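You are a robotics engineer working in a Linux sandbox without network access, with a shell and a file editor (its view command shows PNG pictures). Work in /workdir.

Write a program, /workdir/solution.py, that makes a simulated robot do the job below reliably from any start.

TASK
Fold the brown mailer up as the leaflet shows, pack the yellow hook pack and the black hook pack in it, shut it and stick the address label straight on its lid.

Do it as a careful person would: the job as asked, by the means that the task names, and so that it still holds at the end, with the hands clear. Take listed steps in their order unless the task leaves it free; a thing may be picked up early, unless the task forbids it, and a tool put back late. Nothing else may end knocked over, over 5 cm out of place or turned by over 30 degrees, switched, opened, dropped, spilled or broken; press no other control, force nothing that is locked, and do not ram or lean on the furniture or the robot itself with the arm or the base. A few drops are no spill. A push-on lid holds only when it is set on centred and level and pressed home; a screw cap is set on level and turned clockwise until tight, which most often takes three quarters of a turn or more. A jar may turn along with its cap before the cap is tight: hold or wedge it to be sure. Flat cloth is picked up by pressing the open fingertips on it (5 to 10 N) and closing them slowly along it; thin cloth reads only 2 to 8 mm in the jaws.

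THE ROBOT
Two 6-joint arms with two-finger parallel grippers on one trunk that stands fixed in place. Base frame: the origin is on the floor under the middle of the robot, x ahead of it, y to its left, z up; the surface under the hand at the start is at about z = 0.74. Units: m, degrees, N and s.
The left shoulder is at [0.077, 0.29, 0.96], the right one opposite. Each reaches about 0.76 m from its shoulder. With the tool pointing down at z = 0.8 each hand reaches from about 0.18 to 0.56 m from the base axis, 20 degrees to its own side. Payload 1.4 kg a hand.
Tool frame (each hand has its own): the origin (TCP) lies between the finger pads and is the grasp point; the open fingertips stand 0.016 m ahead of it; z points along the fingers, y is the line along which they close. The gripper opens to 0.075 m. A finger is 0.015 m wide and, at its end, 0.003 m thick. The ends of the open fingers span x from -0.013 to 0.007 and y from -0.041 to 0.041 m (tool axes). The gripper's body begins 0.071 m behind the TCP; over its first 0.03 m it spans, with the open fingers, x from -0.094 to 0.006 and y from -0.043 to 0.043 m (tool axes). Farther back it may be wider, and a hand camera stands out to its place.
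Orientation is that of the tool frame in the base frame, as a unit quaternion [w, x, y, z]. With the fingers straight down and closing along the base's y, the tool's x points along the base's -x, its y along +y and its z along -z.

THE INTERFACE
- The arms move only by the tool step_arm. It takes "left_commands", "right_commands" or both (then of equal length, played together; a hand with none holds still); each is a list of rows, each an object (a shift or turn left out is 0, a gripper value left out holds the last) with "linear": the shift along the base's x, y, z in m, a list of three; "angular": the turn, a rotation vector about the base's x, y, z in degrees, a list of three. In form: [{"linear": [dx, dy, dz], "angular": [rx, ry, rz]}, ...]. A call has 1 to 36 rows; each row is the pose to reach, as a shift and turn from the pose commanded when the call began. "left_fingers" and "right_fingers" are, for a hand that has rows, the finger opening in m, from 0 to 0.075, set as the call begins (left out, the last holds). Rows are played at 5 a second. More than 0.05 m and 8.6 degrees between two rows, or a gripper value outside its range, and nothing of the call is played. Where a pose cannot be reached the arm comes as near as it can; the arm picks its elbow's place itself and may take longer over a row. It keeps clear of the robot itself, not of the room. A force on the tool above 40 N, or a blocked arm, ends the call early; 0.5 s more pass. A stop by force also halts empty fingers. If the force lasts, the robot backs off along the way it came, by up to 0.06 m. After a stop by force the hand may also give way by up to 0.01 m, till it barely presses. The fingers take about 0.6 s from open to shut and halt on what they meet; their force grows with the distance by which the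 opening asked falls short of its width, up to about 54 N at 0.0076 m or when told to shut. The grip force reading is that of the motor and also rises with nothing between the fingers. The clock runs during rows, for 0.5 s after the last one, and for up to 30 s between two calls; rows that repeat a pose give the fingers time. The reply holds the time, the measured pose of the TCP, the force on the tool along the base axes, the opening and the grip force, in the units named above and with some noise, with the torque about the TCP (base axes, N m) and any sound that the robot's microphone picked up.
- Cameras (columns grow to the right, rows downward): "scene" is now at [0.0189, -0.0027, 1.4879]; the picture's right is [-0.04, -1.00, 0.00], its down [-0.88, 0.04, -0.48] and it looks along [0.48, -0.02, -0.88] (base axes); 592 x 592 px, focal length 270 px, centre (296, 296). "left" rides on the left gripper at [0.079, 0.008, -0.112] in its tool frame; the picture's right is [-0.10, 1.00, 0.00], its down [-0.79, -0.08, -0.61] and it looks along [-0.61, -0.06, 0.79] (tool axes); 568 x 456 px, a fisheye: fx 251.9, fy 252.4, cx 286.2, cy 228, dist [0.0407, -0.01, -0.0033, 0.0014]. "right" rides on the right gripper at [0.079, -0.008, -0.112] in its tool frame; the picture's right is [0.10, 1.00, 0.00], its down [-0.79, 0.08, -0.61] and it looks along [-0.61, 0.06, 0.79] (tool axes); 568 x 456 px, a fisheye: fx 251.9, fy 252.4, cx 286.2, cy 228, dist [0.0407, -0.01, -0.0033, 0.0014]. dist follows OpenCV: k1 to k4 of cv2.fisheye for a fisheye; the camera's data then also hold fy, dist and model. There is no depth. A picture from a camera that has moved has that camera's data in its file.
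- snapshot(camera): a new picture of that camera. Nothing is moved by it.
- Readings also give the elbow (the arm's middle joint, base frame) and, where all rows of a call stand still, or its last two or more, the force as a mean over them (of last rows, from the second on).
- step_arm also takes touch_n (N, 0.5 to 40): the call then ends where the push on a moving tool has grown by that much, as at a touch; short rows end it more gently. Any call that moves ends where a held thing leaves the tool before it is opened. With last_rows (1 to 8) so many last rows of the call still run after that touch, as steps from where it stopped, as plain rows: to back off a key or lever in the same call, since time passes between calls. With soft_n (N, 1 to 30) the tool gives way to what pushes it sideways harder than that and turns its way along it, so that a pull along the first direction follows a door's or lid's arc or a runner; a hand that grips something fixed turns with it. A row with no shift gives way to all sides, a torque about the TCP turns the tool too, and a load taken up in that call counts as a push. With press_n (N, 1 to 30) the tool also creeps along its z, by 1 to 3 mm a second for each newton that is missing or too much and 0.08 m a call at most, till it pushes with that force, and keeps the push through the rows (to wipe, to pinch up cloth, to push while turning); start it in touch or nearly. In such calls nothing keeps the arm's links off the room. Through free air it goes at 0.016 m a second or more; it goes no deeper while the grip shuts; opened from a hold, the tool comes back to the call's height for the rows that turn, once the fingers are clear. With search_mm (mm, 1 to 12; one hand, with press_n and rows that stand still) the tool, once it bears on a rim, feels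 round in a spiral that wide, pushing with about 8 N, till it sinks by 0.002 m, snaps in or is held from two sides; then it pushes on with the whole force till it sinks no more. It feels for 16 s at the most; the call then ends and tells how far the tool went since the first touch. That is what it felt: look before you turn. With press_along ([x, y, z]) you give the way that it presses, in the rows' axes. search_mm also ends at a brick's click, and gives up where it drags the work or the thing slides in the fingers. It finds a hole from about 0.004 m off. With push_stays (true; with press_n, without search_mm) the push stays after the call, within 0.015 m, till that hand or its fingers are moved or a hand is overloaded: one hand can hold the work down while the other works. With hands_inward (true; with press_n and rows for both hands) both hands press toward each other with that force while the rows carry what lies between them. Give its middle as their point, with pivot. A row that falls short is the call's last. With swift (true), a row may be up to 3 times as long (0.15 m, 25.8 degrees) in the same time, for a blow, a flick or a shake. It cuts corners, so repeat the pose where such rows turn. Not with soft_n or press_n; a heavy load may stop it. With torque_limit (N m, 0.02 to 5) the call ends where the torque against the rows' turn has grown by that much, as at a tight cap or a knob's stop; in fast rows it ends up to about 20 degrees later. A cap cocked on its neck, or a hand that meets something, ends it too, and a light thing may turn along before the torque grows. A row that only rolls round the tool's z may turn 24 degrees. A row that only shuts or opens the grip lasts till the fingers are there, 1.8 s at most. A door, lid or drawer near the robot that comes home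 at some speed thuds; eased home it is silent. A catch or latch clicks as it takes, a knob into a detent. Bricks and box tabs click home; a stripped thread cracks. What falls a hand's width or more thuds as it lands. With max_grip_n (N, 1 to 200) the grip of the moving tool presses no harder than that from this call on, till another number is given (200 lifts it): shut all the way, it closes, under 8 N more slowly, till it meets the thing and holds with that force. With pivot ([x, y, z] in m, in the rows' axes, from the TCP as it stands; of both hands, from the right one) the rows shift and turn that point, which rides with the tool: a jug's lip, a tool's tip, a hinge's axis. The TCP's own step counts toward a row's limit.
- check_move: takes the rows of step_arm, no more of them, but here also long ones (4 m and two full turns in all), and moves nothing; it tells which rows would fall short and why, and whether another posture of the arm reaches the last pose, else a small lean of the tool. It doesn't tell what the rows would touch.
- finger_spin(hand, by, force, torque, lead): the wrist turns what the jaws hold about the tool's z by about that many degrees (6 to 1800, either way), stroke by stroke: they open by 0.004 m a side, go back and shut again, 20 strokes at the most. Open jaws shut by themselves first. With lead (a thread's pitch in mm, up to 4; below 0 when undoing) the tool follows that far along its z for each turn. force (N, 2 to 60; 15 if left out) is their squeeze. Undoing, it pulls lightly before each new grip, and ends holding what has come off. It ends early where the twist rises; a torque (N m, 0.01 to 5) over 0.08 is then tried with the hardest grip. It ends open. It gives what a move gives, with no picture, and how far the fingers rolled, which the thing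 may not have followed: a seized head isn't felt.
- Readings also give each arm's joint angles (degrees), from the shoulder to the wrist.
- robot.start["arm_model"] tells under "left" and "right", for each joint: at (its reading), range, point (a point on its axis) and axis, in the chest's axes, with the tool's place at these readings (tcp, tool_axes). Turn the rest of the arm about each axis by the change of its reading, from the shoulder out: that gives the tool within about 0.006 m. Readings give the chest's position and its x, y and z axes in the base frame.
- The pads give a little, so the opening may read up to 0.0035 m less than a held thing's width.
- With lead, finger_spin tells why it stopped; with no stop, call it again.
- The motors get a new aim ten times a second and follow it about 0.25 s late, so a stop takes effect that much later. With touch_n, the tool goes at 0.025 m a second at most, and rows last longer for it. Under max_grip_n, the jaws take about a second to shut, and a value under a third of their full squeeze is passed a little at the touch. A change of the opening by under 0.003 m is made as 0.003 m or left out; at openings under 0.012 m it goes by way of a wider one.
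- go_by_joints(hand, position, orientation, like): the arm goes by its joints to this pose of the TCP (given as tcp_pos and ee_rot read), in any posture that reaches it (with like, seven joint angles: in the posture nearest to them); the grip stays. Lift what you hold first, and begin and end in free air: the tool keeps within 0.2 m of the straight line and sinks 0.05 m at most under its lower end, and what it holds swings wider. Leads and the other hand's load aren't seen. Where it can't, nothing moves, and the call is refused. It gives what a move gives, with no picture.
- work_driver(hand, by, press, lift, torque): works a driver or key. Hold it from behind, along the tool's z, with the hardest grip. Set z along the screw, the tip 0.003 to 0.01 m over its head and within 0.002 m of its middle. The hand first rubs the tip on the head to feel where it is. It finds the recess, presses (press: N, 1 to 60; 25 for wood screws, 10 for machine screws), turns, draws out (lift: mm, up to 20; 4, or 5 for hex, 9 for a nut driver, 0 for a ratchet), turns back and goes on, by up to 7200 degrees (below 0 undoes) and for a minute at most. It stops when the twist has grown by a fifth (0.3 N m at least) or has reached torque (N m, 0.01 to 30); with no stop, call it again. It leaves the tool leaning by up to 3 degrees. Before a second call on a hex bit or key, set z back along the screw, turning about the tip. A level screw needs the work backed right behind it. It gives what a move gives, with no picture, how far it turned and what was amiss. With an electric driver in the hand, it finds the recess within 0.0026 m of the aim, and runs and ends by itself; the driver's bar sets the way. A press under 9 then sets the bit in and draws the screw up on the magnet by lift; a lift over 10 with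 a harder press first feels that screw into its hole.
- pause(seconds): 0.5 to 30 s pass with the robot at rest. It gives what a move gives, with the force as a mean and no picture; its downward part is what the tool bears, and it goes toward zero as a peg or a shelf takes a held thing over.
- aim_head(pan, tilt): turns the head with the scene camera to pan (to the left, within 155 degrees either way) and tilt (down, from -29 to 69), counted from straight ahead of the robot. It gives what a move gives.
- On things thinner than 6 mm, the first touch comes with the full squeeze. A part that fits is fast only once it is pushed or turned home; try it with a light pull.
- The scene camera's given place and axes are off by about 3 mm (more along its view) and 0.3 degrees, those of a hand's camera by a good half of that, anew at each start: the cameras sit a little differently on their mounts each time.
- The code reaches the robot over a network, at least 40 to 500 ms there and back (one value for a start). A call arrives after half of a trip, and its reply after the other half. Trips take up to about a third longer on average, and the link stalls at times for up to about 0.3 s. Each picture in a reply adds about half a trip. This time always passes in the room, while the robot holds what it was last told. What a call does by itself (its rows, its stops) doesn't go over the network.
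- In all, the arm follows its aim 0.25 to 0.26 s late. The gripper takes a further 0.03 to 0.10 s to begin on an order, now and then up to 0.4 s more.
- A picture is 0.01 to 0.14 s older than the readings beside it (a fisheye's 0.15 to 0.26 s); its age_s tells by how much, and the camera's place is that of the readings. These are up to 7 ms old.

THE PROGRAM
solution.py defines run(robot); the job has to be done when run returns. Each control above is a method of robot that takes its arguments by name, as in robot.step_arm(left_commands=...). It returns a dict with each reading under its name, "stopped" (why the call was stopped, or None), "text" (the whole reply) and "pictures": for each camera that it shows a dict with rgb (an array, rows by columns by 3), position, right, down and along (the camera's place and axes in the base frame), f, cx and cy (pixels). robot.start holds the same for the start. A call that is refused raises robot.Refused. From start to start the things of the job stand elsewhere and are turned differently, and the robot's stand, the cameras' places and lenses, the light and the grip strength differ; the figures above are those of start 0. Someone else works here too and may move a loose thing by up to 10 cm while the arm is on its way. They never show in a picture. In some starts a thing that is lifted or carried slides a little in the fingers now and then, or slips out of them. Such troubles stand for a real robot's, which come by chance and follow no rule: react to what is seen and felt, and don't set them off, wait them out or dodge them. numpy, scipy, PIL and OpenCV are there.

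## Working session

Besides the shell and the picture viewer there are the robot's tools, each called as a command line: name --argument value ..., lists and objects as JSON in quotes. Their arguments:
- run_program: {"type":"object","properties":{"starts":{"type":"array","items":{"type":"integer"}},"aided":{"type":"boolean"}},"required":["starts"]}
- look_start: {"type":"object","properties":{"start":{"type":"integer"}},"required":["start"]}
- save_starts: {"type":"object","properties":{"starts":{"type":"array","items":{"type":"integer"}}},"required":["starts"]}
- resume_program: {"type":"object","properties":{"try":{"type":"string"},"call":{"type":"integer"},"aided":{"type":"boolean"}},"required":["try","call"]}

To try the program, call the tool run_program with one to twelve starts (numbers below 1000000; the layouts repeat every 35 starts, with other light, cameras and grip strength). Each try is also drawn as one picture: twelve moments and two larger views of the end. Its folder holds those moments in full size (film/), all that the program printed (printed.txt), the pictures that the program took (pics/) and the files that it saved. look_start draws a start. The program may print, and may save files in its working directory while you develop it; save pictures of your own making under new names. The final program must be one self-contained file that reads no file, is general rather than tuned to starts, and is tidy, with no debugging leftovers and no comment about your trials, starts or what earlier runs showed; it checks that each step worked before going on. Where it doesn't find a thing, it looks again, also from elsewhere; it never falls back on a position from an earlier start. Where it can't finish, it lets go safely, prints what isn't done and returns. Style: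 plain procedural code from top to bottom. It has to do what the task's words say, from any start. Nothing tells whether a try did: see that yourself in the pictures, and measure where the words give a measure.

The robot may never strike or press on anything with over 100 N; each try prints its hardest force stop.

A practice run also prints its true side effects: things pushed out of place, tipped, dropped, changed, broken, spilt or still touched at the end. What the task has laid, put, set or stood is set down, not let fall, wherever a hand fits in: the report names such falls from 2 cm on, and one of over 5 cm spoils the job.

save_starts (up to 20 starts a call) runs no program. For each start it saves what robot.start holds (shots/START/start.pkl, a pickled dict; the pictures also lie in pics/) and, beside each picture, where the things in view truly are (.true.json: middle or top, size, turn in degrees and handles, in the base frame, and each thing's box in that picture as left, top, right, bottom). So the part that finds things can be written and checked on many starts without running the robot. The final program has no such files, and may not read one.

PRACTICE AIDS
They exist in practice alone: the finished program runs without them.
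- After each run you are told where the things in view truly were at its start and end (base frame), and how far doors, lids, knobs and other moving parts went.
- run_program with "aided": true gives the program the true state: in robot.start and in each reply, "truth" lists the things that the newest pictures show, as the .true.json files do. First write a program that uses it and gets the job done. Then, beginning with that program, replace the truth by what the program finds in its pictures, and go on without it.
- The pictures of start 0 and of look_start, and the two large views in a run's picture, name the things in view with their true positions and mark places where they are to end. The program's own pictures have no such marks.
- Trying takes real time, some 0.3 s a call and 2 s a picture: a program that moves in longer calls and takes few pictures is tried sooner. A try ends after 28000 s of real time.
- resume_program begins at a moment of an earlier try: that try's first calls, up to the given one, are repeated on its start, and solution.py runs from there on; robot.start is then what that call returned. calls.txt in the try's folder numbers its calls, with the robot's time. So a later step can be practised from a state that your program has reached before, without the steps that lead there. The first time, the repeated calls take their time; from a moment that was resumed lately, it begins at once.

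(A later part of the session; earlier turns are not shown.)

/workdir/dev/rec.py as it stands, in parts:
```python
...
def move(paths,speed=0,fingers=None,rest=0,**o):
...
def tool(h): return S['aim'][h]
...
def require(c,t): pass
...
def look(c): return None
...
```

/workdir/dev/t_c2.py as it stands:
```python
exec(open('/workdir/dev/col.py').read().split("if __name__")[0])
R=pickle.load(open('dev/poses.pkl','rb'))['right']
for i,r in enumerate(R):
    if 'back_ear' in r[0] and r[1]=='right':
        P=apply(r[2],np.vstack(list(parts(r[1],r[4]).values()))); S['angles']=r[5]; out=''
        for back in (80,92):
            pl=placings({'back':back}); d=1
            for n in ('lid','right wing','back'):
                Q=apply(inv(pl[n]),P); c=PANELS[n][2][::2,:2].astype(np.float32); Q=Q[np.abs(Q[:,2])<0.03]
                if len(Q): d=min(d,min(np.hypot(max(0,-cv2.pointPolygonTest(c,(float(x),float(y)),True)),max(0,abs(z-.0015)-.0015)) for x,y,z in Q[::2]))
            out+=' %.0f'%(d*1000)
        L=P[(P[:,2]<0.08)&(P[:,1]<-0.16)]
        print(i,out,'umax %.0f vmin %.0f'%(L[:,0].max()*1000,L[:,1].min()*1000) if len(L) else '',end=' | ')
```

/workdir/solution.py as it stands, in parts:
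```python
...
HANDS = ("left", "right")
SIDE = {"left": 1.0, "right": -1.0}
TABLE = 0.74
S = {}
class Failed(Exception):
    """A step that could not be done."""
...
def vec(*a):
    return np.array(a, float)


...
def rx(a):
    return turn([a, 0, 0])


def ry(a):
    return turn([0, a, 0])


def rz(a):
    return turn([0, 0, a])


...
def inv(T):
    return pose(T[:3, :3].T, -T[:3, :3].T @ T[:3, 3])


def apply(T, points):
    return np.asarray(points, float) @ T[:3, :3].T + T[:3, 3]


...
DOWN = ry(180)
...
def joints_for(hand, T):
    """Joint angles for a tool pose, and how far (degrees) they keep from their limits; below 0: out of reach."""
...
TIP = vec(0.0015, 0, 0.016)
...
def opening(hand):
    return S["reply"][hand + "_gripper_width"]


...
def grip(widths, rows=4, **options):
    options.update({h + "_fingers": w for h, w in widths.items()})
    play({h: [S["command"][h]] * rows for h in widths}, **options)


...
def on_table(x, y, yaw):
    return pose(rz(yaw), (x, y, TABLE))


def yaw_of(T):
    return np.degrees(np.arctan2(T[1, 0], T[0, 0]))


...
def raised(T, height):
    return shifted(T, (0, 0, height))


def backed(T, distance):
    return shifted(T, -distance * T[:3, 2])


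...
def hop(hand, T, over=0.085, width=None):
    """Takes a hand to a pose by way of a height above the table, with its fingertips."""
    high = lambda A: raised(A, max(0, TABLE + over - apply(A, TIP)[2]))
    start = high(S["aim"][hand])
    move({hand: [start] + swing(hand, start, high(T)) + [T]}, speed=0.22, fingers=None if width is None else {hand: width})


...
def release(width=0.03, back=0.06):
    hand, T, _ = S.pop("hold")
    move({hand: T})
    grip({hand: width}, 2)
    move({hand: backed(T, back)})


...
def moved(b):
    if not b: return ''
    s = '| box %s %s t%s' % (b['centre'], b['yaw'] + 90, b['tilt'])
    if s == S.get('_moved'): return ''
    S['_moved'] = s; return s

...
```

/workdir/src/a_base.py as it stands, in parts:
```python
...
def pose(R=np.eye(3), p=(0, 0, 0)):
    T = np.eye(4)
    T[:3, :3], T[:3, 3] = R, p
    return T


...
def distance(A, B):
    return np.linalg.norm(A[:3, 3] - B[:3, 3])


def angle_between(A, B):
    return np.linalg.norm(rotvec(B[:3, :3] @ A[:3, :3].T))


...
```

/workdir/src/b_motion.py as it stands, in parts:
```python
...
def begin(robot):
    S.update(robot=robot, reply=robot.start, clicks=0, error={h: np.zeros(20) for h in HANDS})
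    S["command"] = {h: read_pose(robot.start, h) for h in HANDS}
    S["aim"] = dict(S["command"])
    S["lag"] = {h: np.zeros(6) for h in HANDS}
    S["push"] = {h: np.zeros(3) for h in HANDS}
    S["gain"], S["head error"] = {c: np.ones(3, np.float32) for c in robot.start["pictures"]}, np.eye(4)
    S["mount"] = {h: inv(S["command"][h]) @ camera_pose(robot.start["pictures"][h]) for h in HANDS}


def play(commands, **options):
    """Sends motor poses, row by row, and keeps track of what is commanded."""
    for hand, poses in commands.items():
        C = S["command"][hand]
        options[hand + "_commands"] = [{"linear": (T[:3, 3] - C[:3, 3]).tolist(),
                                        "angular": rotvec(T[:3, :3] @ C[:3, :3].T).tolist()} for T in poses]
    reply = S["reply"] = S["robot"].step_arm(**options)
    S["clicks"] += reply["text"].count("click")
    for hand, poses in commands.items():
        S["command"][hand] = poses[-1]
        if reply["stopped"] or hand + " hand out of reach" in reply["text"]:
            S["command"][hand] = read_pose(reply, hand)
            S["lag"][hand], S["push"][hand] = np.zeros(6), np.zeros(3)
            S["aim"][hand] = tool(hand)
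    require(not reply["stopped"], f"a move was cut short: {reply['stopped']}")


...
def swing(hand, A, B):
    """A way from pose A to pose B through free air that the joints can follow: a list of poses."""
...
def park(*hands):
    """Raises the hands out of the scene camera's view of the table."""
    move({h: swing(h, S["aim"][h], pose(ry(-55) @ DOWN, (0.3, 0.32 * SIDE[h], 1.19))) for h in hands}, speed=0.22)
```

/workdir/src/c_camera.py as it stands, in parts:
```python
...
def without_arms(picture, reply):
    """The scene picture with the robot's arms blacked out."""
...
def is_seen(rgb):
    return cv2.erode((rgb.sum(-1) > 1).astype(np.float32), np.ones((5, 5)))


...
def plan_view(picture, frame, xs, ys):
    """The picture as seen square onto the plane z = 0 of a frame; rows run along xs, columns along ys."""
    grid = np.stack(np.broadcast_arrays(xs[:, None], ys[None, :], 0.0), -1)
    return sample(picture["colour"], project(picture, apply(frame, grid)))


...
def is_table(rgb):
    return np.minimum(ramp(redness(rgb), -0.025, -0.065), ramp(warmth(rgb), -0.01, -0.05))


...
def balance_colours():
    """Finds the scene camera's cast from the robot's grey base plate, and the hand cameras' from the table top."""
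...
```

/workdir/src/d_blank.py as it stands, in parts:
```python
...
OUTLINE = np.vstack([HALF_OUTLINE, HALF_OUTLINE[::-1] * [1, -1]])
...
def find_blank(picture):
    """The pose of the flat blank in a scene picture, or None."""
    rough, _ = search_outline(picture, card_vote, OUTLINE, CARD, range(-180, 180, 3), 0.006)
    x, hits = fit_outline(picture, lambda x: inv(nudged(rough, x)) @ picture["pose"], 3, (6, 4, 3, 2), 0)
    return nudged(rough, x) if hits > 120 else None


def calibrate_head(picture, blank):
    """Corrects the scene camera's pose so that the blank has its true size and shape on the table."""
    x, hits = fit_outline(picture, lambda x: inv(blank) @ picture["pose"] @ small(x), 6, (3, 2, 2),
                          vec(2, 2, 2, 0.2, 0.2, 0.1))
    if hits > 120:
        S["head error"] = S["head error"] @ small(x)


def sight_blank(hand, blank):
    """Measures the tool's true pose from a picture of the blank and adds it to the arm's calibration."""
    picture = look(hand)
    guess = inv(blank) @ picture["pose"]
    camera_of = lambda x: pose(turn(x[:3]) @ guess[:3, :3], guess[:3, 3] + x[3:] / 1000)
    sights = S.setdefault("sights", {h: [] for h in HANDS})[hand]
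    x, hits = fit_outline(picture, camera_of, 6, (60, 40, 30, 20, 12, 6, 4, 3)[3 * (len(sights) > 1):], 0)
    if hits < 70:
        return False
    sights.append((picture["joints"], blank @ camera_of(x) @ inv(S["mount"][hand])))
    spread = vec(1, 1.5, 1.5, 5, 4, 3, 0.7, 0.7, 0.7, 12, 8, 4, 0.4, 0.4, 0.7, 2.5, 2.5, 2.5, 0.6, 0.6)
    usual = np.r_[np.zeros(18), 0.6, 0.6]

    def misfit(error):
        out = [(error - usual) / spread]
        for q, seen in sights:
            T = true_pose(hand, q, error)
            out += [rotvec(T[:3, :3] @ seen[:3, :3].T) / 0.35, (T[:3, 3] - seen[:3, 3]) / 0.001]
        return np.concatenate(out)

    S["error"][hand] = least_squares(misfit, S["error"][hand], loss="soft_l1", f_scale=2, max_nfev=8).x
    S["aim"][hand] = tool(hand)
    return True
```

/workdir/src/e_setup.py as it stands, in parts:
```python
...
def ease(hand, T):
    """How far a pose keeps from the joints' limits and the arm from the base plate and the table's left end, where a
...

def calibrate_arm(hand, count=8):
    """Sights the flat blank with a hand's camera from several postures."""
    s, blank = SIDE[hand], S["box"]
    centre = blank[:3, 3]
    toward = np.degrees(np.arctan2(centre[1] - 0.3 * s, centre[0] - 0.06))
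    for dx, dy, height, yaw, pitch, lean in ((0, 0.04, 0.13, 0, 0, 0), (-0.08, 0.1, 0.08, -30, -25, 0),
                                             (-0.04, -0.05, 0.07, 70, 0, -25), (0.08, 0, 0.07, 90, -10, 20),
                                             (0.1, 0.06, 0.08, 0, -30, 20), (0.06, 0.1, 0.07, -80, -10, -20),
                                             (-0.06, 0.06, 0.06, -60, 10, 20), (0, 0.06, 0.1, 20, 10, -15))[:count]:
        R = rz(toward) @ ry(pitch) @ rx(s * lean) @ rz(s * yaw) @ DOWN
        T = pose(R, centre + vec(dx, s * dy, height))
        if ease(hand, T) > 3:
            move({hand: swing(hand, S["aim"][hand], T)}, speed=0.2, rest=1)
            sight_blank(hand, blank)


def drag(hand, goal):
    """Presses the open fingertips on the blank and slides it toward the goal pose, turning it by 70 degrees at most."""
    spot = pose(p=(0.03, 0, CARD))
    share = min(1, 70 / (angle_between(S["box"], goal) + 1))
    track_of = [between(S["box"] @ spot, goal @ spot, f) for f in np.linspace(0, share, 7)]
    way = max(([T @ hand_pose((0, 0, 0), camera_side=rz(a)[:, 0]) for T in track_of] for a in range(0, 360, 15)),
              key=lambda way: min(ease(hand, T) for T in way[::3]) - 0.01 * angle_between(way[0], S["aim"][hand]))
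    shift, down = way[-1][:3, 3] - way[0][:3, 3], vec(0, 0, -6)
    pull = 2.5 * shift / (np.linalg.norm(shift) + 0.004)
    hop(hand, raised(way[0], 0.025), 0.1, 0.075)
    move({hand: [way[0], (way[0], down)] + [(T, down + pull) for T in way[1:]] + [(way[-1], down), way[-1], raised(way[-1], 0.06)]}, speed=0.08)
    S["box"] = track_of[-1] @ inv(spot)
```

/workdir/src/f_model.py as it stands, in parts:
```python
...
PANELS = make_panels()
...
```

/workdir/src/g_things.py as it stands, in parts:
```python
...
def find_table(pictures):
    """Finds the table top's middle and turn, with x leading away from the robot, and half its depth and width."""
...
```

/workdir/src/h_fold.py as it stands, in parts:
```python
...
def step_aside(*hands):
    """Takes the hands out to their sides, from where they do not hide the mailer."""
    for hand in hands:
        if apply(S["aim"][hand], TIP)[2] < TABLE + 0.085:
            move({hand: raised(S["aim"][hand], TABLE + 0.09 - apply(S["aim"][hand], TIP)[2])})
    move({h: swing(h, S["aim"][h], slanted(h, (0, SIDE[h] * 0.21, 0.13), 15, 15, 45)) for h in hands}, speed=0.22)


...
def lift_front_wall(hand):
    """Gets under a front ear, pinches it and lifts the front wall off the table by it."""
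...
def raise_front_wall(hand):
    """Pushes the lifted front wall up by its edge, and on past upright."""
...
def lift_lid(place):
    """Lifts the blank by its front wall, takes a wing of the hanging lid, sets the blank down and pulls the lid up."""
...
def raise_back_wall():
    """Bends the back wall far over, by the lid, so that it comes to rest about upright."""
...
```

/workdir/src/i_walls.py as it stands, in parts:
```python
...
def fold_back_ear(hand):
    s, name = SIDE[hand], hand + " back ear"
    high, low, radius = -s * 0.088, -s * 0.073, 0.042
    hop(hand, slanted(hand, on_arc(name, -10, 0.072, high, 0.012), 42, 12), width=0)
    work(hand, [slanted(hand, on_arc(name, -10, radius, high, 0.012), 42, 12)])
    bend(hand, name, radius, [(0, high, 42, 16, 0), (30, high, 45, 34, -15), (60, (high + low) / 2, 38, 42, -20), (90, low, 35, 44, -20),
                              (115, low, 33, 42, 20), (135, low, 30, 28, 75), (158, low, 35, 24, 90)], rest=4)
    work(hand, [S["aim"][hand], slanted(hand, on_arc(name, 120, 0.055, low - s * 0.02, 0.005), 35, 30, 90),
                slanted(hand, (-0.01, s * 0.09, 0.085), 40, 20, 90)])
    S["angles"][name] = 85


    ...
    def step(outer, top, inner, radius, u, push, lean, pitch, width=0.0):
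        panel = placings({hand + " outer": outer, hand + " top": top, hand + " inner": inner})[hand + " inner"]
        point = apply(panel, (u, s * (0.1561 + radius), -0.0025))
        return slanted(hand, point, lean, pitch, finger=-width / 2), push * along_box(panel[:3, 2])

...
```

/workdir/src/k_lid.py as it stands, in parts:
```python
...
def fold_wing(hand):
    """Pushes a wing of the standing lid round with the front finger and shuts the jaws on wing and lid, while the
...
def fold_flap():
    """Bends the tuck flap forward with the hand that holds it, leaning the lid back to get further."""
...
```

```bash
cd /workdir; sed -i 's/high, 0.012), 42, 12)/high, 0.012), 38, 22)/; s/(0, high, 42, 16, 0), (30, high, 45, 34, -15)/(0, high, 38, 26, 0), (30, high, 42, 36, -15)/' src/i_walls.py; python3 dev/rec.py; python3 dev/t_c2.py
cat > src/m_job.py <<'E'


# ---------------------------------------------------------------- the job

def keep_trying(step, *args):
    """Does a step; where it fails, clears the hands, finds the mailer again and starts the step anew."""
    for tries_left in (3, 2, 1, 0):
        try:
            return step(*args)
        except (Failed, S["robot"].Refused) as trouble:
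            if not tries_left:
                raise Failed(str(trouble))
            print(f"Trying again: {trouble}.")
            clear_hands()
            find_mailer()


def clear_hands():
    """Sets down a pack that is carried, lets go of the mailer and takes both hands up."""
    S.pop("hold", None)
    for hand in HANDS:
        for _ in range(3):
            try:
                if hand == "left" and "carried" in S and opening(hand) > 0.04:
                    hop(hand, raised(S["carried"], 0.004), 0.1)
                S.pop("carried", None)
                move({hand: S["aim"][hand]})
                grip({hand: min(0.075, opening(hand) + 0.02)}, max_grip_n=200)
                clear = backed(S["aim"][hand], 0.05)
                if clear[2, 3] < TABLE + 0.3 and joints_for(hand, clear)[1] > 0:
                    move({hand: clear})
                step_aside(hand)
                break
            except (Failed, S["robot"].Refused) as trouble:
                print(f"While clearing the {hand} hand: {trouble}.")


def fold_front_wall():
    if S["angles"]["front"] < 10:
        make_ready()
        lift_front_wall(S["ear hand"])
    if S["angles"]["front"] < 42:
        raise_front_wall(S["ear hand"])


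def fold_back_wall():
    fold_front_wall()
    if S["angles"]["back"] < 38:
        lift_lid(choose_place(FOLDING_ROOM, FOLDING_FEET)[0])
    raise_back_wall()


def fold_left_wing():
    fold_wing("left")
    release(0.04)


def fold_right_wing_and_flap():
    fold_wing("right")
    fold_flap()


def run(robot):
    steps = [("survey the table", survey), ("fold the front wall", fold_front_wall), ("fold the back wall", fold_back_wall),
             ("fold the left side", fold_side, "left"), ("fold the right side", fold_side, "right"),
             ("pack the yellow hook pack", put_in_pack, "yellow"), ("pack the black hook pack", put_in_pack, "black"),
             ("fold the left wing", fold_left_wing), ("fold the right wing and the flap", fold_right_wing_and_flap),
             ("shut the lid", shut_lid), ("stick the label on", stick_label)]
    begin(robot)
    try:
        while steps:
            keep_trying(*steps[0][1:])
            steps.pop(0)
    except Failed as trouble:
        print(f"Giving up: {trouble}. Not done: {', '.join(step[0] for step in steps)}.")
        clear_hands()
E
cat > dev/harness.py <<'E'


import pickle as _pk, base64 as _b64, zlib as _zl, traceback as _tb, time as _time
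np.set_printoptions(precision=1, suppress=True, linewidth=200)
_LOG = open('log.txt', 'w')
def log(*a): print(*a, file=_LOG, flush=True)
SHORT = {'front wall': 'F', 'back wall': 'B', 'lid': 'Lid', 'tuck flap': 'T', 'left front ear': 'lfe', 'right front ear': 'rfe', 'left back ear': 'lbe', 'right back ear': 'rbe',
         'left outer wall': 'lo', 'left wall top': 'lt', 'left inner wall': 'li', 'right outer wall': 'ro', 'right wall top': 'rt', 'right inner wall': 'ri', 'left lid wing': 'lw', 'right lid wing': 'rw'}
LONG={'F':'front','B':'back','Lid':'lid','T':'flap',**{a[0]+k:f'{a} {n}' for a in HANDS for k,n in dict(fe='front ear',be='back ear',o='outer',t='top',i='inner',w='wing').items()}}
def truth():
    d = {'packs': []}
    for t in S['robot'].last or []:
        if t['name'] == 'brown mailer': d['box'] = t
        elif t['name'][13:] in SHORT: d[SHORT[t['name'][13:]]] = t['now']
        elif t['name'] == 'address label': d['label'] = t
        elif t['name'] == 'hook pack': d['packs'].append(t)
    return d
def true_box():
    b = truth().get('box'); return b and on_table(b['centre'][0], b['centre'][1], b['yaw'] + 90)
def angles_text():
    d = truth(); return ' '.join(f"{k}={d[k]:.0f}" for k in SHORT.values() if k in d and abs(d[k]) > 0.6)
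def box_text():
    B = true_box()
    if B is None or 'box' not in S: return ''
    E = inv(S['box']) @ B
    return 'box%+.0f,%+.0f,%+.0f' % (E[0, 3] * 1000, E[1, 3] * 1000, yaw_of(E)) + (' t%s' % truth()['box']['tilt'] if truth()['box']['tilt'] else '')
def stack():
    skip = ('g', 'play', 'move', 'work', 'run', 'keep_trying', '<module>', 'stack', 'wrapped', '_run', '<listcomp>', '<lambda>', 'look')
    fr = [f for f in _tb.extract_stack() if f.filename == stack.__code__.co_filename and f.name not in skip]
    return '>'.join(f.name for f in fr[-2:])
class _Count:
    def __init__(s, r, n): s._r = r; s.n = n; s.start = r.start; s.Refused = r.Refused; s.last = r.start.get('truth'); s.t = 0; s.was = {}
    def __getattr__(s, k):
        f = getattr(s._r, k)
        def g(*a, **kw):
            out = f(*a, **kw); s.n += 1
            s.last = out.get('truth'); s.t = out.get('time', s.t)
            line = f'{s.n} {stack()}'
            if k == 'snapshot':
                line += ' PIC ' + kw['camera']; _pk.dump(_state(), open(f'st_{s.n:03d}.pkl', 'wb'))
            elif k == 'step_arm' and 'box' in S:
                old = S['reply']; S['reply'] = out
                for h in HANDS:
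                    if h + '_commands' in kw:
                        tip, aim = apply(inv(S['box']) @ tool(h), TIP) * 1000, apply(inv(S['box']) @ S['aim'][h], TIP) * 1000
                        F = S['box'][:3, :3].T @ out[h + '_ft_force']
                        line += ' %s(%.0f,%.0f,%.0f)' % (h[0].upper(), *aim) + 'd(%.0f,%.0f,%.0f)' % tuple(tip - aim) + 'F(%.0f,%.0f,%.0f)' % tuple(F) + 'w%.1f' % (out[h + '_gripper_width'] * 1000)
                S['reply'] = old
                d = truth(); ch = [f"{k}={d[k]:.0f}" for k in SHORT.values() if k in d and abs(d[k] - s.was.get(k, 0)) > 2]
                s.was.update({c.split('=')[0]: float(c.split('=')[1]) for c in ch})
                line += ' | ' + ' '.join(ch) + ' ' + box_text()
            extra = [l for l in out.get('text', '').split('\n') if any(w in l for w in ('stopped', 'reach', 'leant', 'sound', 'click', 'heard', 'clear', 'left the', 'thud', 'slid'))]
            if extra and k != 'check_move': line += ' !! ' + ' | '.join(extra)[:200]
            log(line)
            return out
        return g
def _state():
    d = {k: v for k, v in S.items() if k != 'robot'}
    d['reply'] = {k: v for k, v in d['reply'].items() if k != 'pictures'}
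    d['_truth'] = S['robot'].last
    return d
def checkpoint(name):
    _pk.dump((S['robot'].n, name, _state()), open(f"ck_{S['robot'].n:03d}_{name}.pkl", 'wb'))
_begin, _keep, _track = begin, keep_trying, track
_SKIP = []
def begin(robot):
    if _STATE:
        n, name, d = _pk.loads(_zl.decompress(_b64.b64decode(_STATE))); S.update(d); S['robot'] = _Count(robot, n); _SKIP.append(name); S['robot'].last = d['_truth']
    else: _begin(_Count(robot, 0))
class _Stop(BaseException): pass
def keep_trying(step, *args):
    name = '_'.join((step.__name__,) + args)
    if _SKIP and name != _SKIP[0]: return
    _SKIP.clear()
    if name == _UNTIL: checkpoint(name); raise _Stop
    checkpoint(name); log('=====', name, 't=%.0f' % S['robot'].t, angles_text())
    def wrapped(*a):
        try: return step(*a)
        except Exception as e:
            log('FAILED', repr(e), angles_text()); print(f"[{S['robot'].n}] {name}", angles_text()); wrapped.n += 1
            if wrapped.n >= _TRIES or not isinstance(e, (Failed, S['robot'].Refused)): print(repr(e) if isinstance(e, Failed) else _tb.format_exc()[-700:]); look('scene'); raise _Stop
            raise
    wrapped.n = 0
    return _keep(wrapped, *args)
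def track(*names, **kw):
    out = _track(*names, **kw); d = truth()
    log('   track %.2f' % out, box_text(), *['%s %.0f/%.0f' % (n, S['angles'][n], d.get([k for k in LONG if LONG[k] == n][0], -999)) for n in names], 'at', S['box'][:2, 3] * 1000, '%.0f' % yaw_of(S['box']))
    return out
_run = run
def run(robot):
    try: _run(robot)
    except _Stop: pass
    log('===== end t=%.0f cpu=%.0f' % (S['robot'].t, _time.process_time()), angles_text()); print('calls', S['robot'].n, 't=%.0f' % S['robot'].t, angles_text())
E
cat > dev/build.py <<'E'
import sys,glob,pickle,base64,zlib
# build.py [final] [ck=FILE] [until=STAGE] [tries=N] [x=dev/extra.py]
o=dict(a.split('=') if '=' in a else (a,1) for a in sys.argv[1:])
src=''.join(open(f).read() for f in sorted(glob.glob('/workdir/src/[a-y]_*.py')))
if 'final' not in o:
    st=''
    if 'ck' in o:
        f,=glob.glob(o['ck']); raw=open(f,'rb').read(); st=base64.b64encode(zlib.compress(raw)).decode(); print('resume at call',*pickle.loads(raw)[:2])
    src+=open('/workdir/dev/harness.py').read()+f"\n_STATE={st!r}\n_UNTIL={o.get('until')!r}\n_TRIES={int(o.get('tries',9))}\n"+(open(o['x']).read() if 'x' in o else '')
open('/workdir/solution.py','w').write(src); compile(src,'s','exec')
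E
sed -n 1,30p runs/061_start0/calls.txt | cut -c1-150
```

```text
291
146  46 46 umax 130 vmin -254 | 147  17 17 umax 109 vmin -225 | 148  19 19 umax 92 vmin -232 | 149  30 26 umax 88 vmin -232 | 150  37 34 umax 80 vmin -235 | 151  37 31 umax 69 vmin -229 | 152  35 28 umax 53 vmin -221 | 153  30 19 umax 34 vmin -211 | 154  24 13 umax 27 vmin -200 | 155  21 0 umax 7 vmin -182 | 156  1000 1 umax -14 vmin -196 | 157  1000 20 umax 2 vmin -211 | 158  16 3 umax 45 vmin -208 | 159  1000 1000 umax 1 vmin -212 | 160  1000 1000  | 1 2.3 s step_arm
2 2.5 s snapshot
3 5.4 s step_arm
4 5.6 s snapshot
5 8.4 s step_arm
6 8.7 s snapshot
7 13.1 s step_arm
8 13.3 s snapshot
9 16.2 s step_arm
10 16.4 s snapshot
11 20.9 s step_arm
12 21.1 s snapshot
13 25.6 s step_arm
14 25.8 s snapshot
15 28.7 s step_arm
16 28.9 s snapshot
17 33.5 s step_arm
18 33.7 s snapshot
19 36.4 s step_arm
20 40.6 s step_arm
21 40.8 s snapshot
22 43.5 s step_arm
23 43.8 s snapshot
24 48.2 s step_arm
25 48.4 s snapshot
26 51.3 s step_arm
27 51.5 s snapshot
28 55.9 s step_arm
29 56.1 s snapshot
30 60.6 s step_arm
```

```bash
cd /workdir; cat >> src/e_setup.py <<'E'


def locate_blank():
    """Finds the flat blank, with the hands parked; gives the picture."""
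    picture = without_arms(look("scene"), S["reply"])
    blank = find_blank(picture)
    require(blank is not None, "the flat mailer was not found")
    S["box"] = blank
    return picture


def find_obstacles(picture):
    """Notes the rims of all that stands or lies on the table, but for the blank."""
    xs, ys = [np.arange(0.03 - size, size - 0.03, 0.005) for size in S["table size"]]
    rgb = plan_view(picture, S["table"], xs, ys)
    taken = cv2.morphologyEx(((is_table(rgb) < 0.5) * is_seen(rgb)).astype(np.uint8), cv2.MORPH_OPEN, np.ones((3, 3)))
    i, j = np.nonzero(taken - cv2.erode(taken, np.ones((3, 3))))
    points = apply(S["table"], np.c_[xs[i], ys[j], 0 * i])[::2]
    S["obstacles"] = points[depths(OUTLINE, apply(inv(S["box"]), points)) < -0.008]


def depths(polygon, points):
    """How far the points lie inside a polygon."""
    polygon = polygon.astype(np.float32)
    return np.array([cv2.pointPolygonTest(polygon, (x, y), True) for x, y, _ in points.tolist()])


def survey():
    balance_colours()
    park(*HANDS)
    S["angles"] = {name: 0.0 for name in PANELS}
    picture = without_arms(look("scene"), S["reply"])
    find_table([picture])
    calibrate_head(locate_blank(), S["box"])
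    find_obstacles(locate_blank())


LIFTING_ROOM = vec((-135, 165), (-65, 230), (65, 230), (230, 145), (300, 85), (300, -85), (230, -145), (65, -230), (-65, -230), (-135, -165)) / 1000
FOLDING_ROOM = vec((-135, 180), (-65, 245), (90, 240), (230, 145), (300, 85), (300, -85), (230, -145), (130, -190), (125, -260),
                   (0, -290), (-135, -330)) / 1000
FOLDING_FEET = vec((-0.055, 0.09, 0), (-0.055, -0.09, 0), (-0.04, -0.135, 0))


def choose_place(room, feet):
    """The mailer's pose at which the arms work most easily, while the room around it is free and its feet are on the
    table; also how bad that pose still is."""
    def badness(x):
        box = on_table(x[0] / 100, x[1] / 100, x[2])
        intrusion = depths(room, apply(inv(box), S["obstacles"])).clip(0)
        overhang = max(0, np.max(np.abs(apply(inv(S["table"]) @ box, feet)[:, :2]) - S["table size"]))
        return (((x[0] - 37.5) / 3) ** 2 + ((x[1] - 1) / 8) ** 2 + ((x[2] - 4 - 0.85 * max(x[1], 0)) / 6) ** 2
                + (intrusion.max(initial=0) / 0.012) ** 2 + np.sum((intrusion / 0.04) ** 2) + (overhang / 0.003) ** 2)

    fits = [minimize(badness, x, method="Nelder-Mead", options=dict(initial_simplex=x + 2 * np.eye(4, 3), xatol=0.1, fatol=0.02))
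            for x in (vec(37, 1, 4), vec(37, 15, 15))]
    best = min(fits, key=lambda fit: fit.fun)
    return on_table(best.x[0] / 100, best.x[1] / 100, best.x[2]), best.fun


def make_ready():
    """Slides the blank to where the arms can work on it, and calibrates them on it there."""
    places = {hand: choose_place(LIFTING_ROOM, np.vstack([FOLDING_FEET, (-0.1, SIDE[hand] * 0.155, 0)])) for hand in HANDS}
    S["ear hand"] = min(HANDS, key=lambda hand: places[hand][1] + 0.25 * SIDE[hand])
    goal = places[S["ear hand"]][0]
    park(*HANDS)
    locate_blank()
    for drags_left in range(6, -1, -1):
        if distance(S["box"], goal) < 0.012 and angle_between(S["box"], goal) < 5:
            break
        require(drags_left, "the blank could not be slid to its place")
        hand = "left" if S["box"][1, 3] > 0 else "right"
        calibrate_arm(hand, 3)
        drag(hand, goal)
        park(hand)
        locate_blank()
    for hand in HANDS:
        calibrate_arm(hand, 9)
        park(hand)
    before = S["box"]
    locate_blank()
    if distance(before, S["box"]) > 0.004 or angle_between(before, S["box"]) > 1.5:
        S.update(sights={h: [] for h in HANDS}, error={h: np.zeros(20) for h in HANDS})
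        raise Failed("the blank has been moved")
E
python3 - <<'E'
def sub(f,a,b,n=1):
    s=open(f).read(); assert s.count(a)>=1,(f,a); open(f,'w').write(s.replace(a,b) if n==0 else s.replace(a,b,n))
s=open('/workdir/src/e_setup.py').read()
a=s.index('def calibrate_arm'); b=s.index('def drag')
s=s[:a]+'''SIGHT_POSTURES = ((0, 0.04, 0.13, 0, 0, 0), (-0.08, 0.1, 0.08, -30, -25, 0), (-0.04, -0.05, 0.07, 70, 0, -25), (0.08, 0, 0.07, 90, -10, 20),
                  (0.1, 0.06, 0.08, 0, -30, 20), (0.06, 0.1, 0.07, -80, -10, -20), (-0.06, 0.06, 0.06, -60, 10, 20), (0, 0.06, 0.1, 20, 10, -15))


def calibrate_arm(hand, count):
    """Sights the flat blank with a hand's camera from one posture after the other, till it has so many sights."""
    s, blank, sights = SIDE[hand], S["box"], S["sights"][hand]
    centre = blank[:3, 3]
    toward = np.degrees(np.arctan2(centre[1] - 0.3 * s, centre[0] - 0.06))
    for dx, dy, height, yaw, pitch, lean in np.roll(SIGHT_POSTURES, -len(sights), 0):
        R = rz(toward) @ ry(pitch) @ rx(s * lean) @ rz(s * yaw) @ DOWN
        T = pose(R, centre + vec(dx, s * dy, height))
        if len(sights) < count and ease(hand, T) > 3:
            move({hand: swing(hand, S["aim"][hand], T)}, speed=0.2, rest=1)
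            sight_blank(hand, blank)
    require(len(sights) > count / 2, f"the {hand} hand's camera did not find the blank")


'''+s[b:]
s=s.replace("calibrate_arm(hand, 9)","calibrate_arm(hand, 8)")
open('/workdir/src/e_setup.py','w').write(s)
sub('/workdir/src/d_blank.py','sights = S.setdefault("sights", {h: [] for h in HANDS})[hand]','sights = S["sights"][hand]')
sub('/workdir/src/d_blank.py','''    if hits < 70:
        return False''','''    if hits < 70:
        return''')
sub('/workdir/src/d_blank.py','''    S["aim"][hand] = tool(hand)
    return True
''','''    S["aim"][hand] = tool(hand)
''')
sub('/workdir/src/b_motion.py','clicks=0, error={h: np.zeros(20) for h in HANDS})','clicks=0, error={h: np.zeros(20) for h in HANDS}, sights={h: [] for h in HANDS})')
E
cat >> src/f_model.py <<'E'


def find_mailer():
    """Finds the mailer again after a step has failed, also where it has been moved."""
    if "box" in S:
        park(*HANDS)
        track("front", "back", "lid")
E
cat > dev/x_data.py <<'E'
def survey():
    balance_colours(); park(*HANDS); S['angles']={n:0. for n in PANELS}
    p=without_arms(look('scene'),S['reply']); look('left'); look('right')
    find_table([p]); print('table',S['table'][:2,3]*1000,'%.1f'%yaw_of(S['table']),S['table size']*1000)
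    calibrate_head(locate_blank(), S["box"]); find_obstacles(locate_blank()); print(box_text(),len(S['obstacles']))
def fold_front_wall():
    make_ready(); print(S['ear hand'],S['box'][:2,3]*1000,yaw_of(S['box']),box_text(),[len(S['sights'][h]) for h in HANDS])
    P,c=choose_place(FOLDING_ROOM,FOLDING_FEET); print('place',P[:2,3]*1000,yaw_of(P),c)
    checkpoint('ready'); raise _Stop
E
python3 dev/build.py x=dev/x_data.py tries=1
```

```text
(no output)
```

run_program --starts '[4,19,24,31]' --aided true

```text
start 4: the program ran to its end; ended at 6 s after 6 calls; force stops 0; side effects: none; picture: runs/062_start4/film.png
truly, at the start (base frame, m): brown mailer middle [0.382, 0.228, 0.741], turned -59.0 degrees; hook pack middle [0.224, 0.516, 0.749], turned -63.0 degrees; brown mailer inside top [0.386, 0.231, 0.743], turned -59.0 degrees; hook pack middle [0.327, 0.571, 0.749], turned 138.0 degrees; address label middle [0.713, 0.163, 0.815], turned -23.0 degrees; brown mailer right front ear middle [0.365, 0.09, 0.741], turned to -0.0 degrees (shut 90.0, open 0.0); brown mailer front wall middle [0.308, 0.184, 0.741], turned to 0.0 degrees (shut 90.0, open 0.0); brown mailer left inner wall middle [0.287, 0.389, 0.741], turned to 0.0 degrees (shut 90.0, open 0.0); brown mailer left wall top middle [0.304, 0.36, 0.741], turned to 0.0 degrees (shut 90.0, open 0.0); brown mailer right outer wall middle [0.443, 0.126, 0.741], turned to -0.0 degrees (shut 90.0, open 0.0); brown mailer right wall top middle [0.46, 0.097, 0.741], turned to 0.0 degrees (shut 90.0, open 0.0); brown mailer left outer wall middle [0.322, 0.331, 0.741], turned to -0.0 degrees (shut 90.0, open 0.0); brown mailer right inner wall middle [0.477, 0.068, 0.741], turned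 to 0.0 degrees (shut 90.0, open 0.0); brown mailer left front ear middle [0.253, 0.279, 0.741], turned to -0.0 degrees (shut 90.0, open 0.0); brown mailer left back ear middle [0.4, 0.367, 0.741], turned to 0.0 degrees (shut 90.0, open 0.0); brown mailer right back ear middle [0.512, 0.178, 0.741], turned to 0.0 degrees (shut 90.0, open 0.0)
truly, at the end (base frame, m): brown mailer middle [0.382, 0.228, 0.741], turned -59.0 degrees; hook pack middle [0.224, 0.516, 0.749], turned -63.0 degrees; brown mailer inside top [0.386, 0.231, 0.743], turned -59.0 degrees; hook pack middle [0.327, 0.571, 0.749], turned 138.0 degrees; address label middle [0.713, 0.163, 0.815], turned -23.0 degrees
truly, parts that move: brown mailer right front ear turns from 90 (shut) to 0 (open) degrees: -0 at the start, -0 to -0 on the way, -0 at the end; brown mailer front wall turns from 90 (shut) to 0 (open) degrees: 0 at the start, 0 to 0 on the way, 0 at the end; brown mailer left inner wall turns from 90 (shut) to 0 (open) degrees: 0 at the start, 0 to 0 on the way, 0 at the end; brown mailer left wall top turns from 90 (shut) to 0 (open) degrees: 0 at the start, 0 to 0 on the way, 0 at the end; brown mailer right outer wall turns from 90 (shut) to 0 (open) degrees: -0 at the start, -0 to -0 on the way, -0 at the end; brown mailer right wall top turns from 90 (shut) to 0 (open) degrees: 0 at the start, 0 to 0 on the way, 0 at the end; brown mailer left outer wall turns from 90 (shut) to 0 (open) degrees: -0 at the start, -0 to -0 on the way, -0 at the end; brown mailer right inner wall turns from 90 (shut) to 0 (open) degrees: 0 at the start, 0 to 0 on the way, 0 at the end
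table [ 630. -205.] -90.0 [260. 435.]
[5] survey 
Failed('the flat mailer was not found')
calls 6 t=4

start 19: the program ran to its end; ended at 18 s after 15 calls; force stops 0; side effects: none; picture: runs/062_start19/film.png
truly, at the start (base frame, m): brown mailer middle [0.53, 0.067, 0.741], turned 42.0 degrees; hook pack middle [0.52, 0.397, 0.749], turned -172.0 degrees; brown mailer inside top [0.528, 0.07, 0.743], turned 42.0 degrees; hook pack middle [0.66, 0.462, 0.749], turned 56.0 degrees; address label middle [0.5, -0.232, 0.815], turned -91.0 degrees; brown mailer tuck flap middle [0.361, 0.257, 0.741], turned to -0.0 degrees (shut 90.0, open 0.0); brown mailer left inner wall middle [0.392, -0.057, 0.741], turned to 0.0 degrees (shut 90.0, open 0.0); brown mailer lid middle [0.415, 0.196, 0.741], turned to -0.0 degrees (shut 90.0, open 0.0); brown mailer left wall top middle [0.416, -0.035, 0.741], turned to 0.0 degrees (shut 90.0, open 0.0); door lever middle [0.239, 0.514, 1.021], turned to -0.0 degrees (shut 0.0, open 40.0); brown mailer left lid wing middle [0.341, 0.13, 0.741], turned to 0.0 degrees (shut 90.0, open 0.0); brown mailer left back ear middle [0.391, 0.058, 0.741], turned to 0.0 degrees (shut 90.0, open 0.0); brown mailer right lid wing middle [0.489, 0.263, 0.741], turned to 0.0 degrees (shut 90.0, open 0.0); brown mailer left outer wall middle [0.442, -0.012, 0.741], turned to -0.0 degrees (shut 90.0, open 0.0); brown mailer back wall middle [0.472, 0.132, 0.741], turned to -0.0 degrees (shut 90.0, open 0.0); brown mailer left front ear middle [0.506, -0.07, 0.741], turned to -0.0 degrees (shut 90.0, open 0.0)
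truly, at the end (base frame, m): brown mailer middle [0.53, 0.067, 0.741], turned 42.0 degrees; hook pack middle [0.52, 0.397, 0.749], turned -172.0 degrees; brown mailer inside top [0.528, 0.07, 0.743], turned 42.0 degrees; hook pack middle [0.66, 0.462, 0.749], turned 56.0 degrees; address label middle [0.5, -0.232, 0.815], turned -91.0 degrees; brown mailer right outer wall middle [0.619, 0.147, 0.741], turned to -0.0 degrees (shut 90.0, open 0.0); brown mailer right back ear middle [0.555, 0.205, 0.741], turned to 0.0 degrees (shut 90.0, open 0.0); brown mailer right wall top middle [0.644, 0.169, 0.741], turned to 0.0 degrees (shut 90.0, open 0.0); brown mailer right inner wall middle [0.669, 0.192, 0.741], turned to 0.0 degrees (shut 90.0, open 0.0); brown mailer back wall middle [0.472, 0.132, 0.741], turned to -0.0 degrees (shut 90.0, open 0.0); brown mailer right front ear middle [0.669, 0.077, 0.741], turned to -0.0 degrees (shut 90.0, open 0.0); brown mailer right lid wing middle [0.489, 0.263, 0.741], turned to 0.0 degrees (shut 90.0, open 0.0); brown mailer front wall middle [0.588, 0.003, 0.741], turned to 0.0 degrees (shut 90.0, open 0.0); brown mailer lid middle [0.415, 0.196, 0.741], turned to -0.0 degrees (shut 90.0, open 0.0); brown mailer left back ear middle [0.391, 0.058, 0.741], turned to 0.0 degrees (shut 90.0, open 0.0); brown mailer left outer wall middle [0.442, -0.012, 0.741], turned to -0.0 degrees (shut 90.0, open 0.0)
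truly, parts that move: brown mailer tuck flap turns from 90 (shut) to 0 (open) degrees: -0 at the start, -0 to -0 on the way, -0 at the end; brown mailer left inner wall turns from 90 (shut) to 0 (open) degrees: 0 at the start, 0 to 0 on the way, 0 at the end; brown mailer lid turns from 90 (shut) to 0 (open) degrees: -0 at the start, -0 to -0 on the way, -0 at the end; brown mailer left wall top turns from 90 (shut) to 0 (open) degrees: 0 at the start, 0 to 0 on the way, 0 at the end; door lever turns from 0 (shut) to 40 (open) degrees: -0 at the start, -0 to -0 on the way, -0 at the end; brown mailer left lid wing turns from 90 (shut) to 0 (open) degrees: 0 at the start, 0 to 0 on the way, 0 at the end; brown mailer left back ear turns from 90 (shut) to 0 (open) degrees: 0 at the start, 0 to 0 on the way, 0 at the end; brown mailer right lid wing turns from 90 (shut) to 0 (open) degrees: 0 at the start, 0 to 0 on the way, 0 at the end
table [634.1  31.2] -8.5 [349.3 574.8]
box-2,+3,+0 261
[14] fold_front_wall 
Failed('the left arm cannot reach its pose')
calls 15 t=18

start 24: the program ran to its end; ended at 114 s after 39 calls; force stops 0; side effects: none; picture: runs/062_start24/film.png
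truly, at the start (base frame, m): brown mailer middle [0.443, 0.115, 0.741], turned -96.0 degrees; hook pack middle [0.363, 0.473, 0.749], turned 132.0 degrees; brown mailer inside top [0.447, 0.115, 0.743], turned -96.0 degrees; hook pack middle [0.577, 0.348, 0.749], turned -6.0 degrees; address label middle [0.526, -0.129, 0.815], turned -125.0 degrees; brown mailer left front ear middle [0.369, 0.234, 0.741], turned to -0.0 degrees (shut 90.0, open 0.0); brown mailer right front ear middle [0.346, 0.015, 0.741], turned to -0.0 degrees (shut 90.0, open 0.0); brown mailer front wall middle [0.357, 0.125, 0.741], turned to 0.0 degrees (shut 90.0, open 0.0); brown mailer left outer wall middle [0.456, 0.234, 0.741], turned to -0.0 degrees (shut 90.0, open 0.0); brown mailer right wall top middle [0.427, -0.037, 0.741], turned to 0.0 degrees (shut 90.0, open 0.0); brown mailer left wall top middle [0.459, 0.267, 0.741], turned to 0.0 degrees (shut 90.0, open 0.0); brown mailer right inner wall middle [0.423, -0.07, 0.741], turned to 0.0 degrees (shut 90.0, open 0.0); brown mailer right outer wall middle [0.43, -0.003, 0.741], turned to -0.0 degrees (shut 90.0, open 0.0); brown mailer left inner wall middle [0.463, 0.3, 0.741], turned to 0.0 degrees (shut 90.0, open 0.0); brown mailer left back ear middle [0.54, 0.216, 0.741], turned to 0.0 degrees (shut 90.0, open 0.0); brown mailer right back ear middle [0.516, -0.003, 0.741], turned to 0.0 degrees (shut 90.0, open 0.0)
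truly, at the end (base frame, m): brown mailer middle [0.367, 0.067, 0.742], turned -90.0 degrees; hook pack middle [0.363, 0.473, 0.749], turned 132.0 degrees; brown mailer inside top [0.371, 0.067, 0.743], turned -90.0 degrees; hook pack middle [0.577, 0.348, 0.749], turned -6.0 degrees; address label middle [0.526, -0.129, 0.815], turned -125.0 degrees; door lever middle [0.139, 0.564, 1.021], turned to -0.0 degrees (shut 0.0, open 40.0)
truly, parts that move: brown mailer left front ear turns from 90 (shut) to 0 (open) degrees: -0 at the start, -0 to -0 on the way, 0 at the end; brown mailer right front ear turns from 90 (shut) to 0 (open) degrees: -0 at the start, -0 to -0 on the way, 0 at the end; brown mailer front wall turns from 90 (shut) to 0 (open) degrees: 0 at the start, 0 to 0 on the way, 0 at the end; brown mailer left outer wall turns from 90 (shut) to 0 (open) degrees: -0 at the start, -0 to -0 on the way, 0 at the end; brown mailer right wall top turns from 90 (shut) to 0 (open) degrees: 0 at the start, 0 to 0 on the way, -0 at the end; brown mailer left wall top turns from 90 (shut) to 0 (open) degrees: 0 at the start, 0 to 0 on the way, -0 at the end; brown mailer right inner wall turns from 90 (shut) to 0 (open) degrees: 0 at the start, 0 to 0 on the way, 0 at the end; brown mailer right outer wall turns from 90 (shut) to 0 (open) degrees: -0 at the start, -0 to -0 on the way, 0 at the end
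table [620.  90.] 0.0 [325. 545.]
box-8,+1,+0 209
[38] fold_front_wall 
Failed('the blank could not be slid to its place')
calls 39 t=113

start 31: the program ran to its end; ended at 109 s after 45 calls; force stops 0; side effects: none; picture: runs/062_start31/film.png
truly, at the start (base frame, m): brown mailer middle [0.286, 0.006, 0.741], turned -82.0 degrees; hook pack middle [0.355, 0.332, 0.749], turned 17.0 degrees; brown mailer inside top [0.29, 0.006, 0.743], turned -82.0 degrees; hook pack middle [0.572, 0.168, 0.749], turned 81.0 degrees; address label middle [0.501, -0.338, 0.815], turned -86.0 degrees; brown mailer right outer wall middle [0.303, -0.112, 0.741], turned to -0.0 degrees (shut 90.0, open 0.0); brown mailer right wall top middle [0.308, -0.146, 0.741], turned to 0.0 degrees (shut 90.0, open 0.0); brown mailer right back ear middle [0.386, -0.091, 0.741], turned to 0.0 degrees (shut 90.0, open 0.0); brown mailer left back ear middle [0.355, 0.127, 0.741], turned to 0.0 degrees (shut 90.0, open 0.0); brown mailer left inner wall middle [0.259, 0.19, 0.741], turned to 0.0 degrees (shut 90.0, open 0.0); brown mailer right inner wall middle [0.313, -0.178, 0.741], turned to 0.0 degrees (shut 90.0, open 0.0); brown mailer left wall top middle [0.264, 0.157, 0.741], turned to 0.0 degrees (shut 90.0, open 0.0); brown mailer right front ear middle [0.217, -0.115, 0.741], turned to -0.0 degrees (shut 90.0, open 0.0); brown mailer left outer wall middle [0.269, 0.124, 0.741], turned to -0.0 degrees (shut 90.0, open 0.0); brown mailer back wall middle [0.372, 0.018, 0.741], turned to -0.0 degrees (shut 90.0, open 0.0); brown mailer left lid wing middle [0.443, 0.129, 0.741], turned to 0.0 degrees (shut 90.0, open 0.0)
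truly, at the end (base frame, m): brown mailer middle [0.334, -0.012, 0.742], turned -82.0 degrees; hook pack middle [0.355, 0.332, 0.749], turned 17.0 degrees; brown mailer inside top [0.338, -0.012, 0.743], turned -82.0 degrees; hook pack middle [0.572, 0.168, 0.749], turned 81.0 degrees; address label middle [0.501, -0.338, 0.815], turned -86.0 degrees; door lever middle [0.039, 0.514, 1.021], turned to -0.0 degrees (shut 0.0, open 40.0)
truly, parts that move: brown mailer right outer wall turns from 90 (shut) to 0 (open) degrees: -0 at the start, -0 to -0 on the way, 0 at the end; brown mailer right wall top turns from 90 (shut) to 0 (open) degrees: 0 at the start, 0 to 0 on the way, -0 at the end; brown mailer right back ear turns from 90 (shut) to 0 (open) degrees: 0 at the start, 0 to 0 on the way, 0 at the end; brown mailer left back ear turns from 90 (shut) to 0 (open) degrees: 0 at the start, 0 to 0 on the way, 0 at the end; brown mailer left inner wall turns from 90 (shut) to 0 (open) degrees: 0 at the start, 0 to 0 on the way, 0 at the end; brown mailer right inner wall turns from 90 (shut) to 0 (open) degrees: 0 at the start, 0 to 0 on the way, -0 at the end; brown mailer left wall top turns from 90 (shut) to 0 (open) degrees: 0 at the start, 0 to 0 on the way, 0 at the end; brown mailer right front ear turns from 90 (shut) to 0 (open) degrees: -0 at the start, -0 to -0 on the way, 0 at the end
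table [515.  40.] -0.0 [320. 545.]
box+2,-0,-0 201
[44] fold_front_wall 
Failed('the blank could not be slid to its place')
calls 45 t=108
```

```bash
cd /workdir; ls runs/062_start4/pics | head -20 | tr '\n' ' '; python3 - <<'E'
import cv2,numpy as np,glob
ims=[cv2.imread(sorted(glob.glob(f'runs/062_start{n}/pics/*scene.png'))[1]) for n in (4,19,24,31)]
cv2.imwrite('dev/m.png',np.vstack([np.hstack(ims[:2]),np.hstack(ims[2:])]))
E
grep -v calibrate_arm runs/062_start31/log.txt | cut -c1-150 | head -24; cat runs/062_start19/log.txt | tail -8 | cut -c1-200
```

```text
000_left.json 000_left.png 000_right.json 000_right.png 000_scene.json 000_scene.png 002_scene.json 002_scene.png 003_left.json 003_left.png 004_right.json 004_right.png 005_scene.json 005_scene.png 006_scene.json 006_scene.png ===== survey t=0 
1 survey>park
2 survey PIC scene
3 survey PIC left
4 survey PIC right
5 survey>locate_blank PIC scene
6 survey>locate_blank PIC scene
===== fold_front_wall t=2 
7 make_ready>park L(74,306,440)d(-5,-1,0)F(0,-1,-1)w75.0 R(-20,-327,440)d(-3,-0,1)F(1,1,-1)w75.0 |  box+2,-0,-0
8 make_ready>locate_blank PIC scene
15 drag>hop L(30,0,28)d(-0,-1,-1)F(-0,-1,1)w75.0 |  box+2,-0,-0
16 make_ready>drag L(79,-29,63)d(1,2,-1)F(-0,0,-2)w75.0 |  box+35,-25,+3
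17 make_ready>park L(-11,333,440)d(3,-1,-2)F(1,1,0)w75.0 |  box-14,-0,+9
18 make_ready>locate_blank PIC scene
25 drag>hop R(30,-0,28)d(-1,-3,0)F(1,0,1)w75.0 |  box+1,-0,+0
26 make_ready>drag R(45,-7,63)d(-0,-1,-3)F(-0,1,-2)w75.0 |  box+10,-1,-2
27 make_ready>park R(-36,-307,440)d(-1,1,4)F(1,3,-0)w75.0 |  box-5,+0,+7
28 make_ready>locate_blank PIC scene
29 drag>hop R(30,-0,28)d(-1,1,-0)F(0,1,2)w75.0 |  box+1,-0,+0
30 make_ready>drag R(35,-5,63)d(-1,0,-2)F(3,1,-2)w75.0 |  box+1,-2,+0
31 make_ready>park R(-36,-307,440)d(-2,-0,2)F(-1,3,-5)w75.0 |  box-4,-1,+7
32 make_ready>locate_blank PIC scene
33 drag>hop R(30,0,28)d(-1,0,-0)F(-3,-2,2)w75.0 |  box+1,-1,+0
34 make_ready>drag R(35,-5,63)d(-1,1,-2)F(0,0,-2)w75.0 |  box+2,-0,-1
10 calibrate_arm>sight_blank PIC left
11 make_ready>calibrate_arm L(-26,-122,66)d(-3,1,2)F(8,3,-0)w75.0 |  box-2,+3,+0
12 calibrate_arm>sight_blank PIC left
13 make_ready>calibrate_arm L(30,-109,55)d(1,-0,1)F(3,3,1)w75.0 |  box-2,+3,+0
14 calibrate_arm>sight_blank PIC left
FAILED Failed('the left arm cannot reach its pose') 
15  PIC scene
===== end t=18 cpu=2 
```

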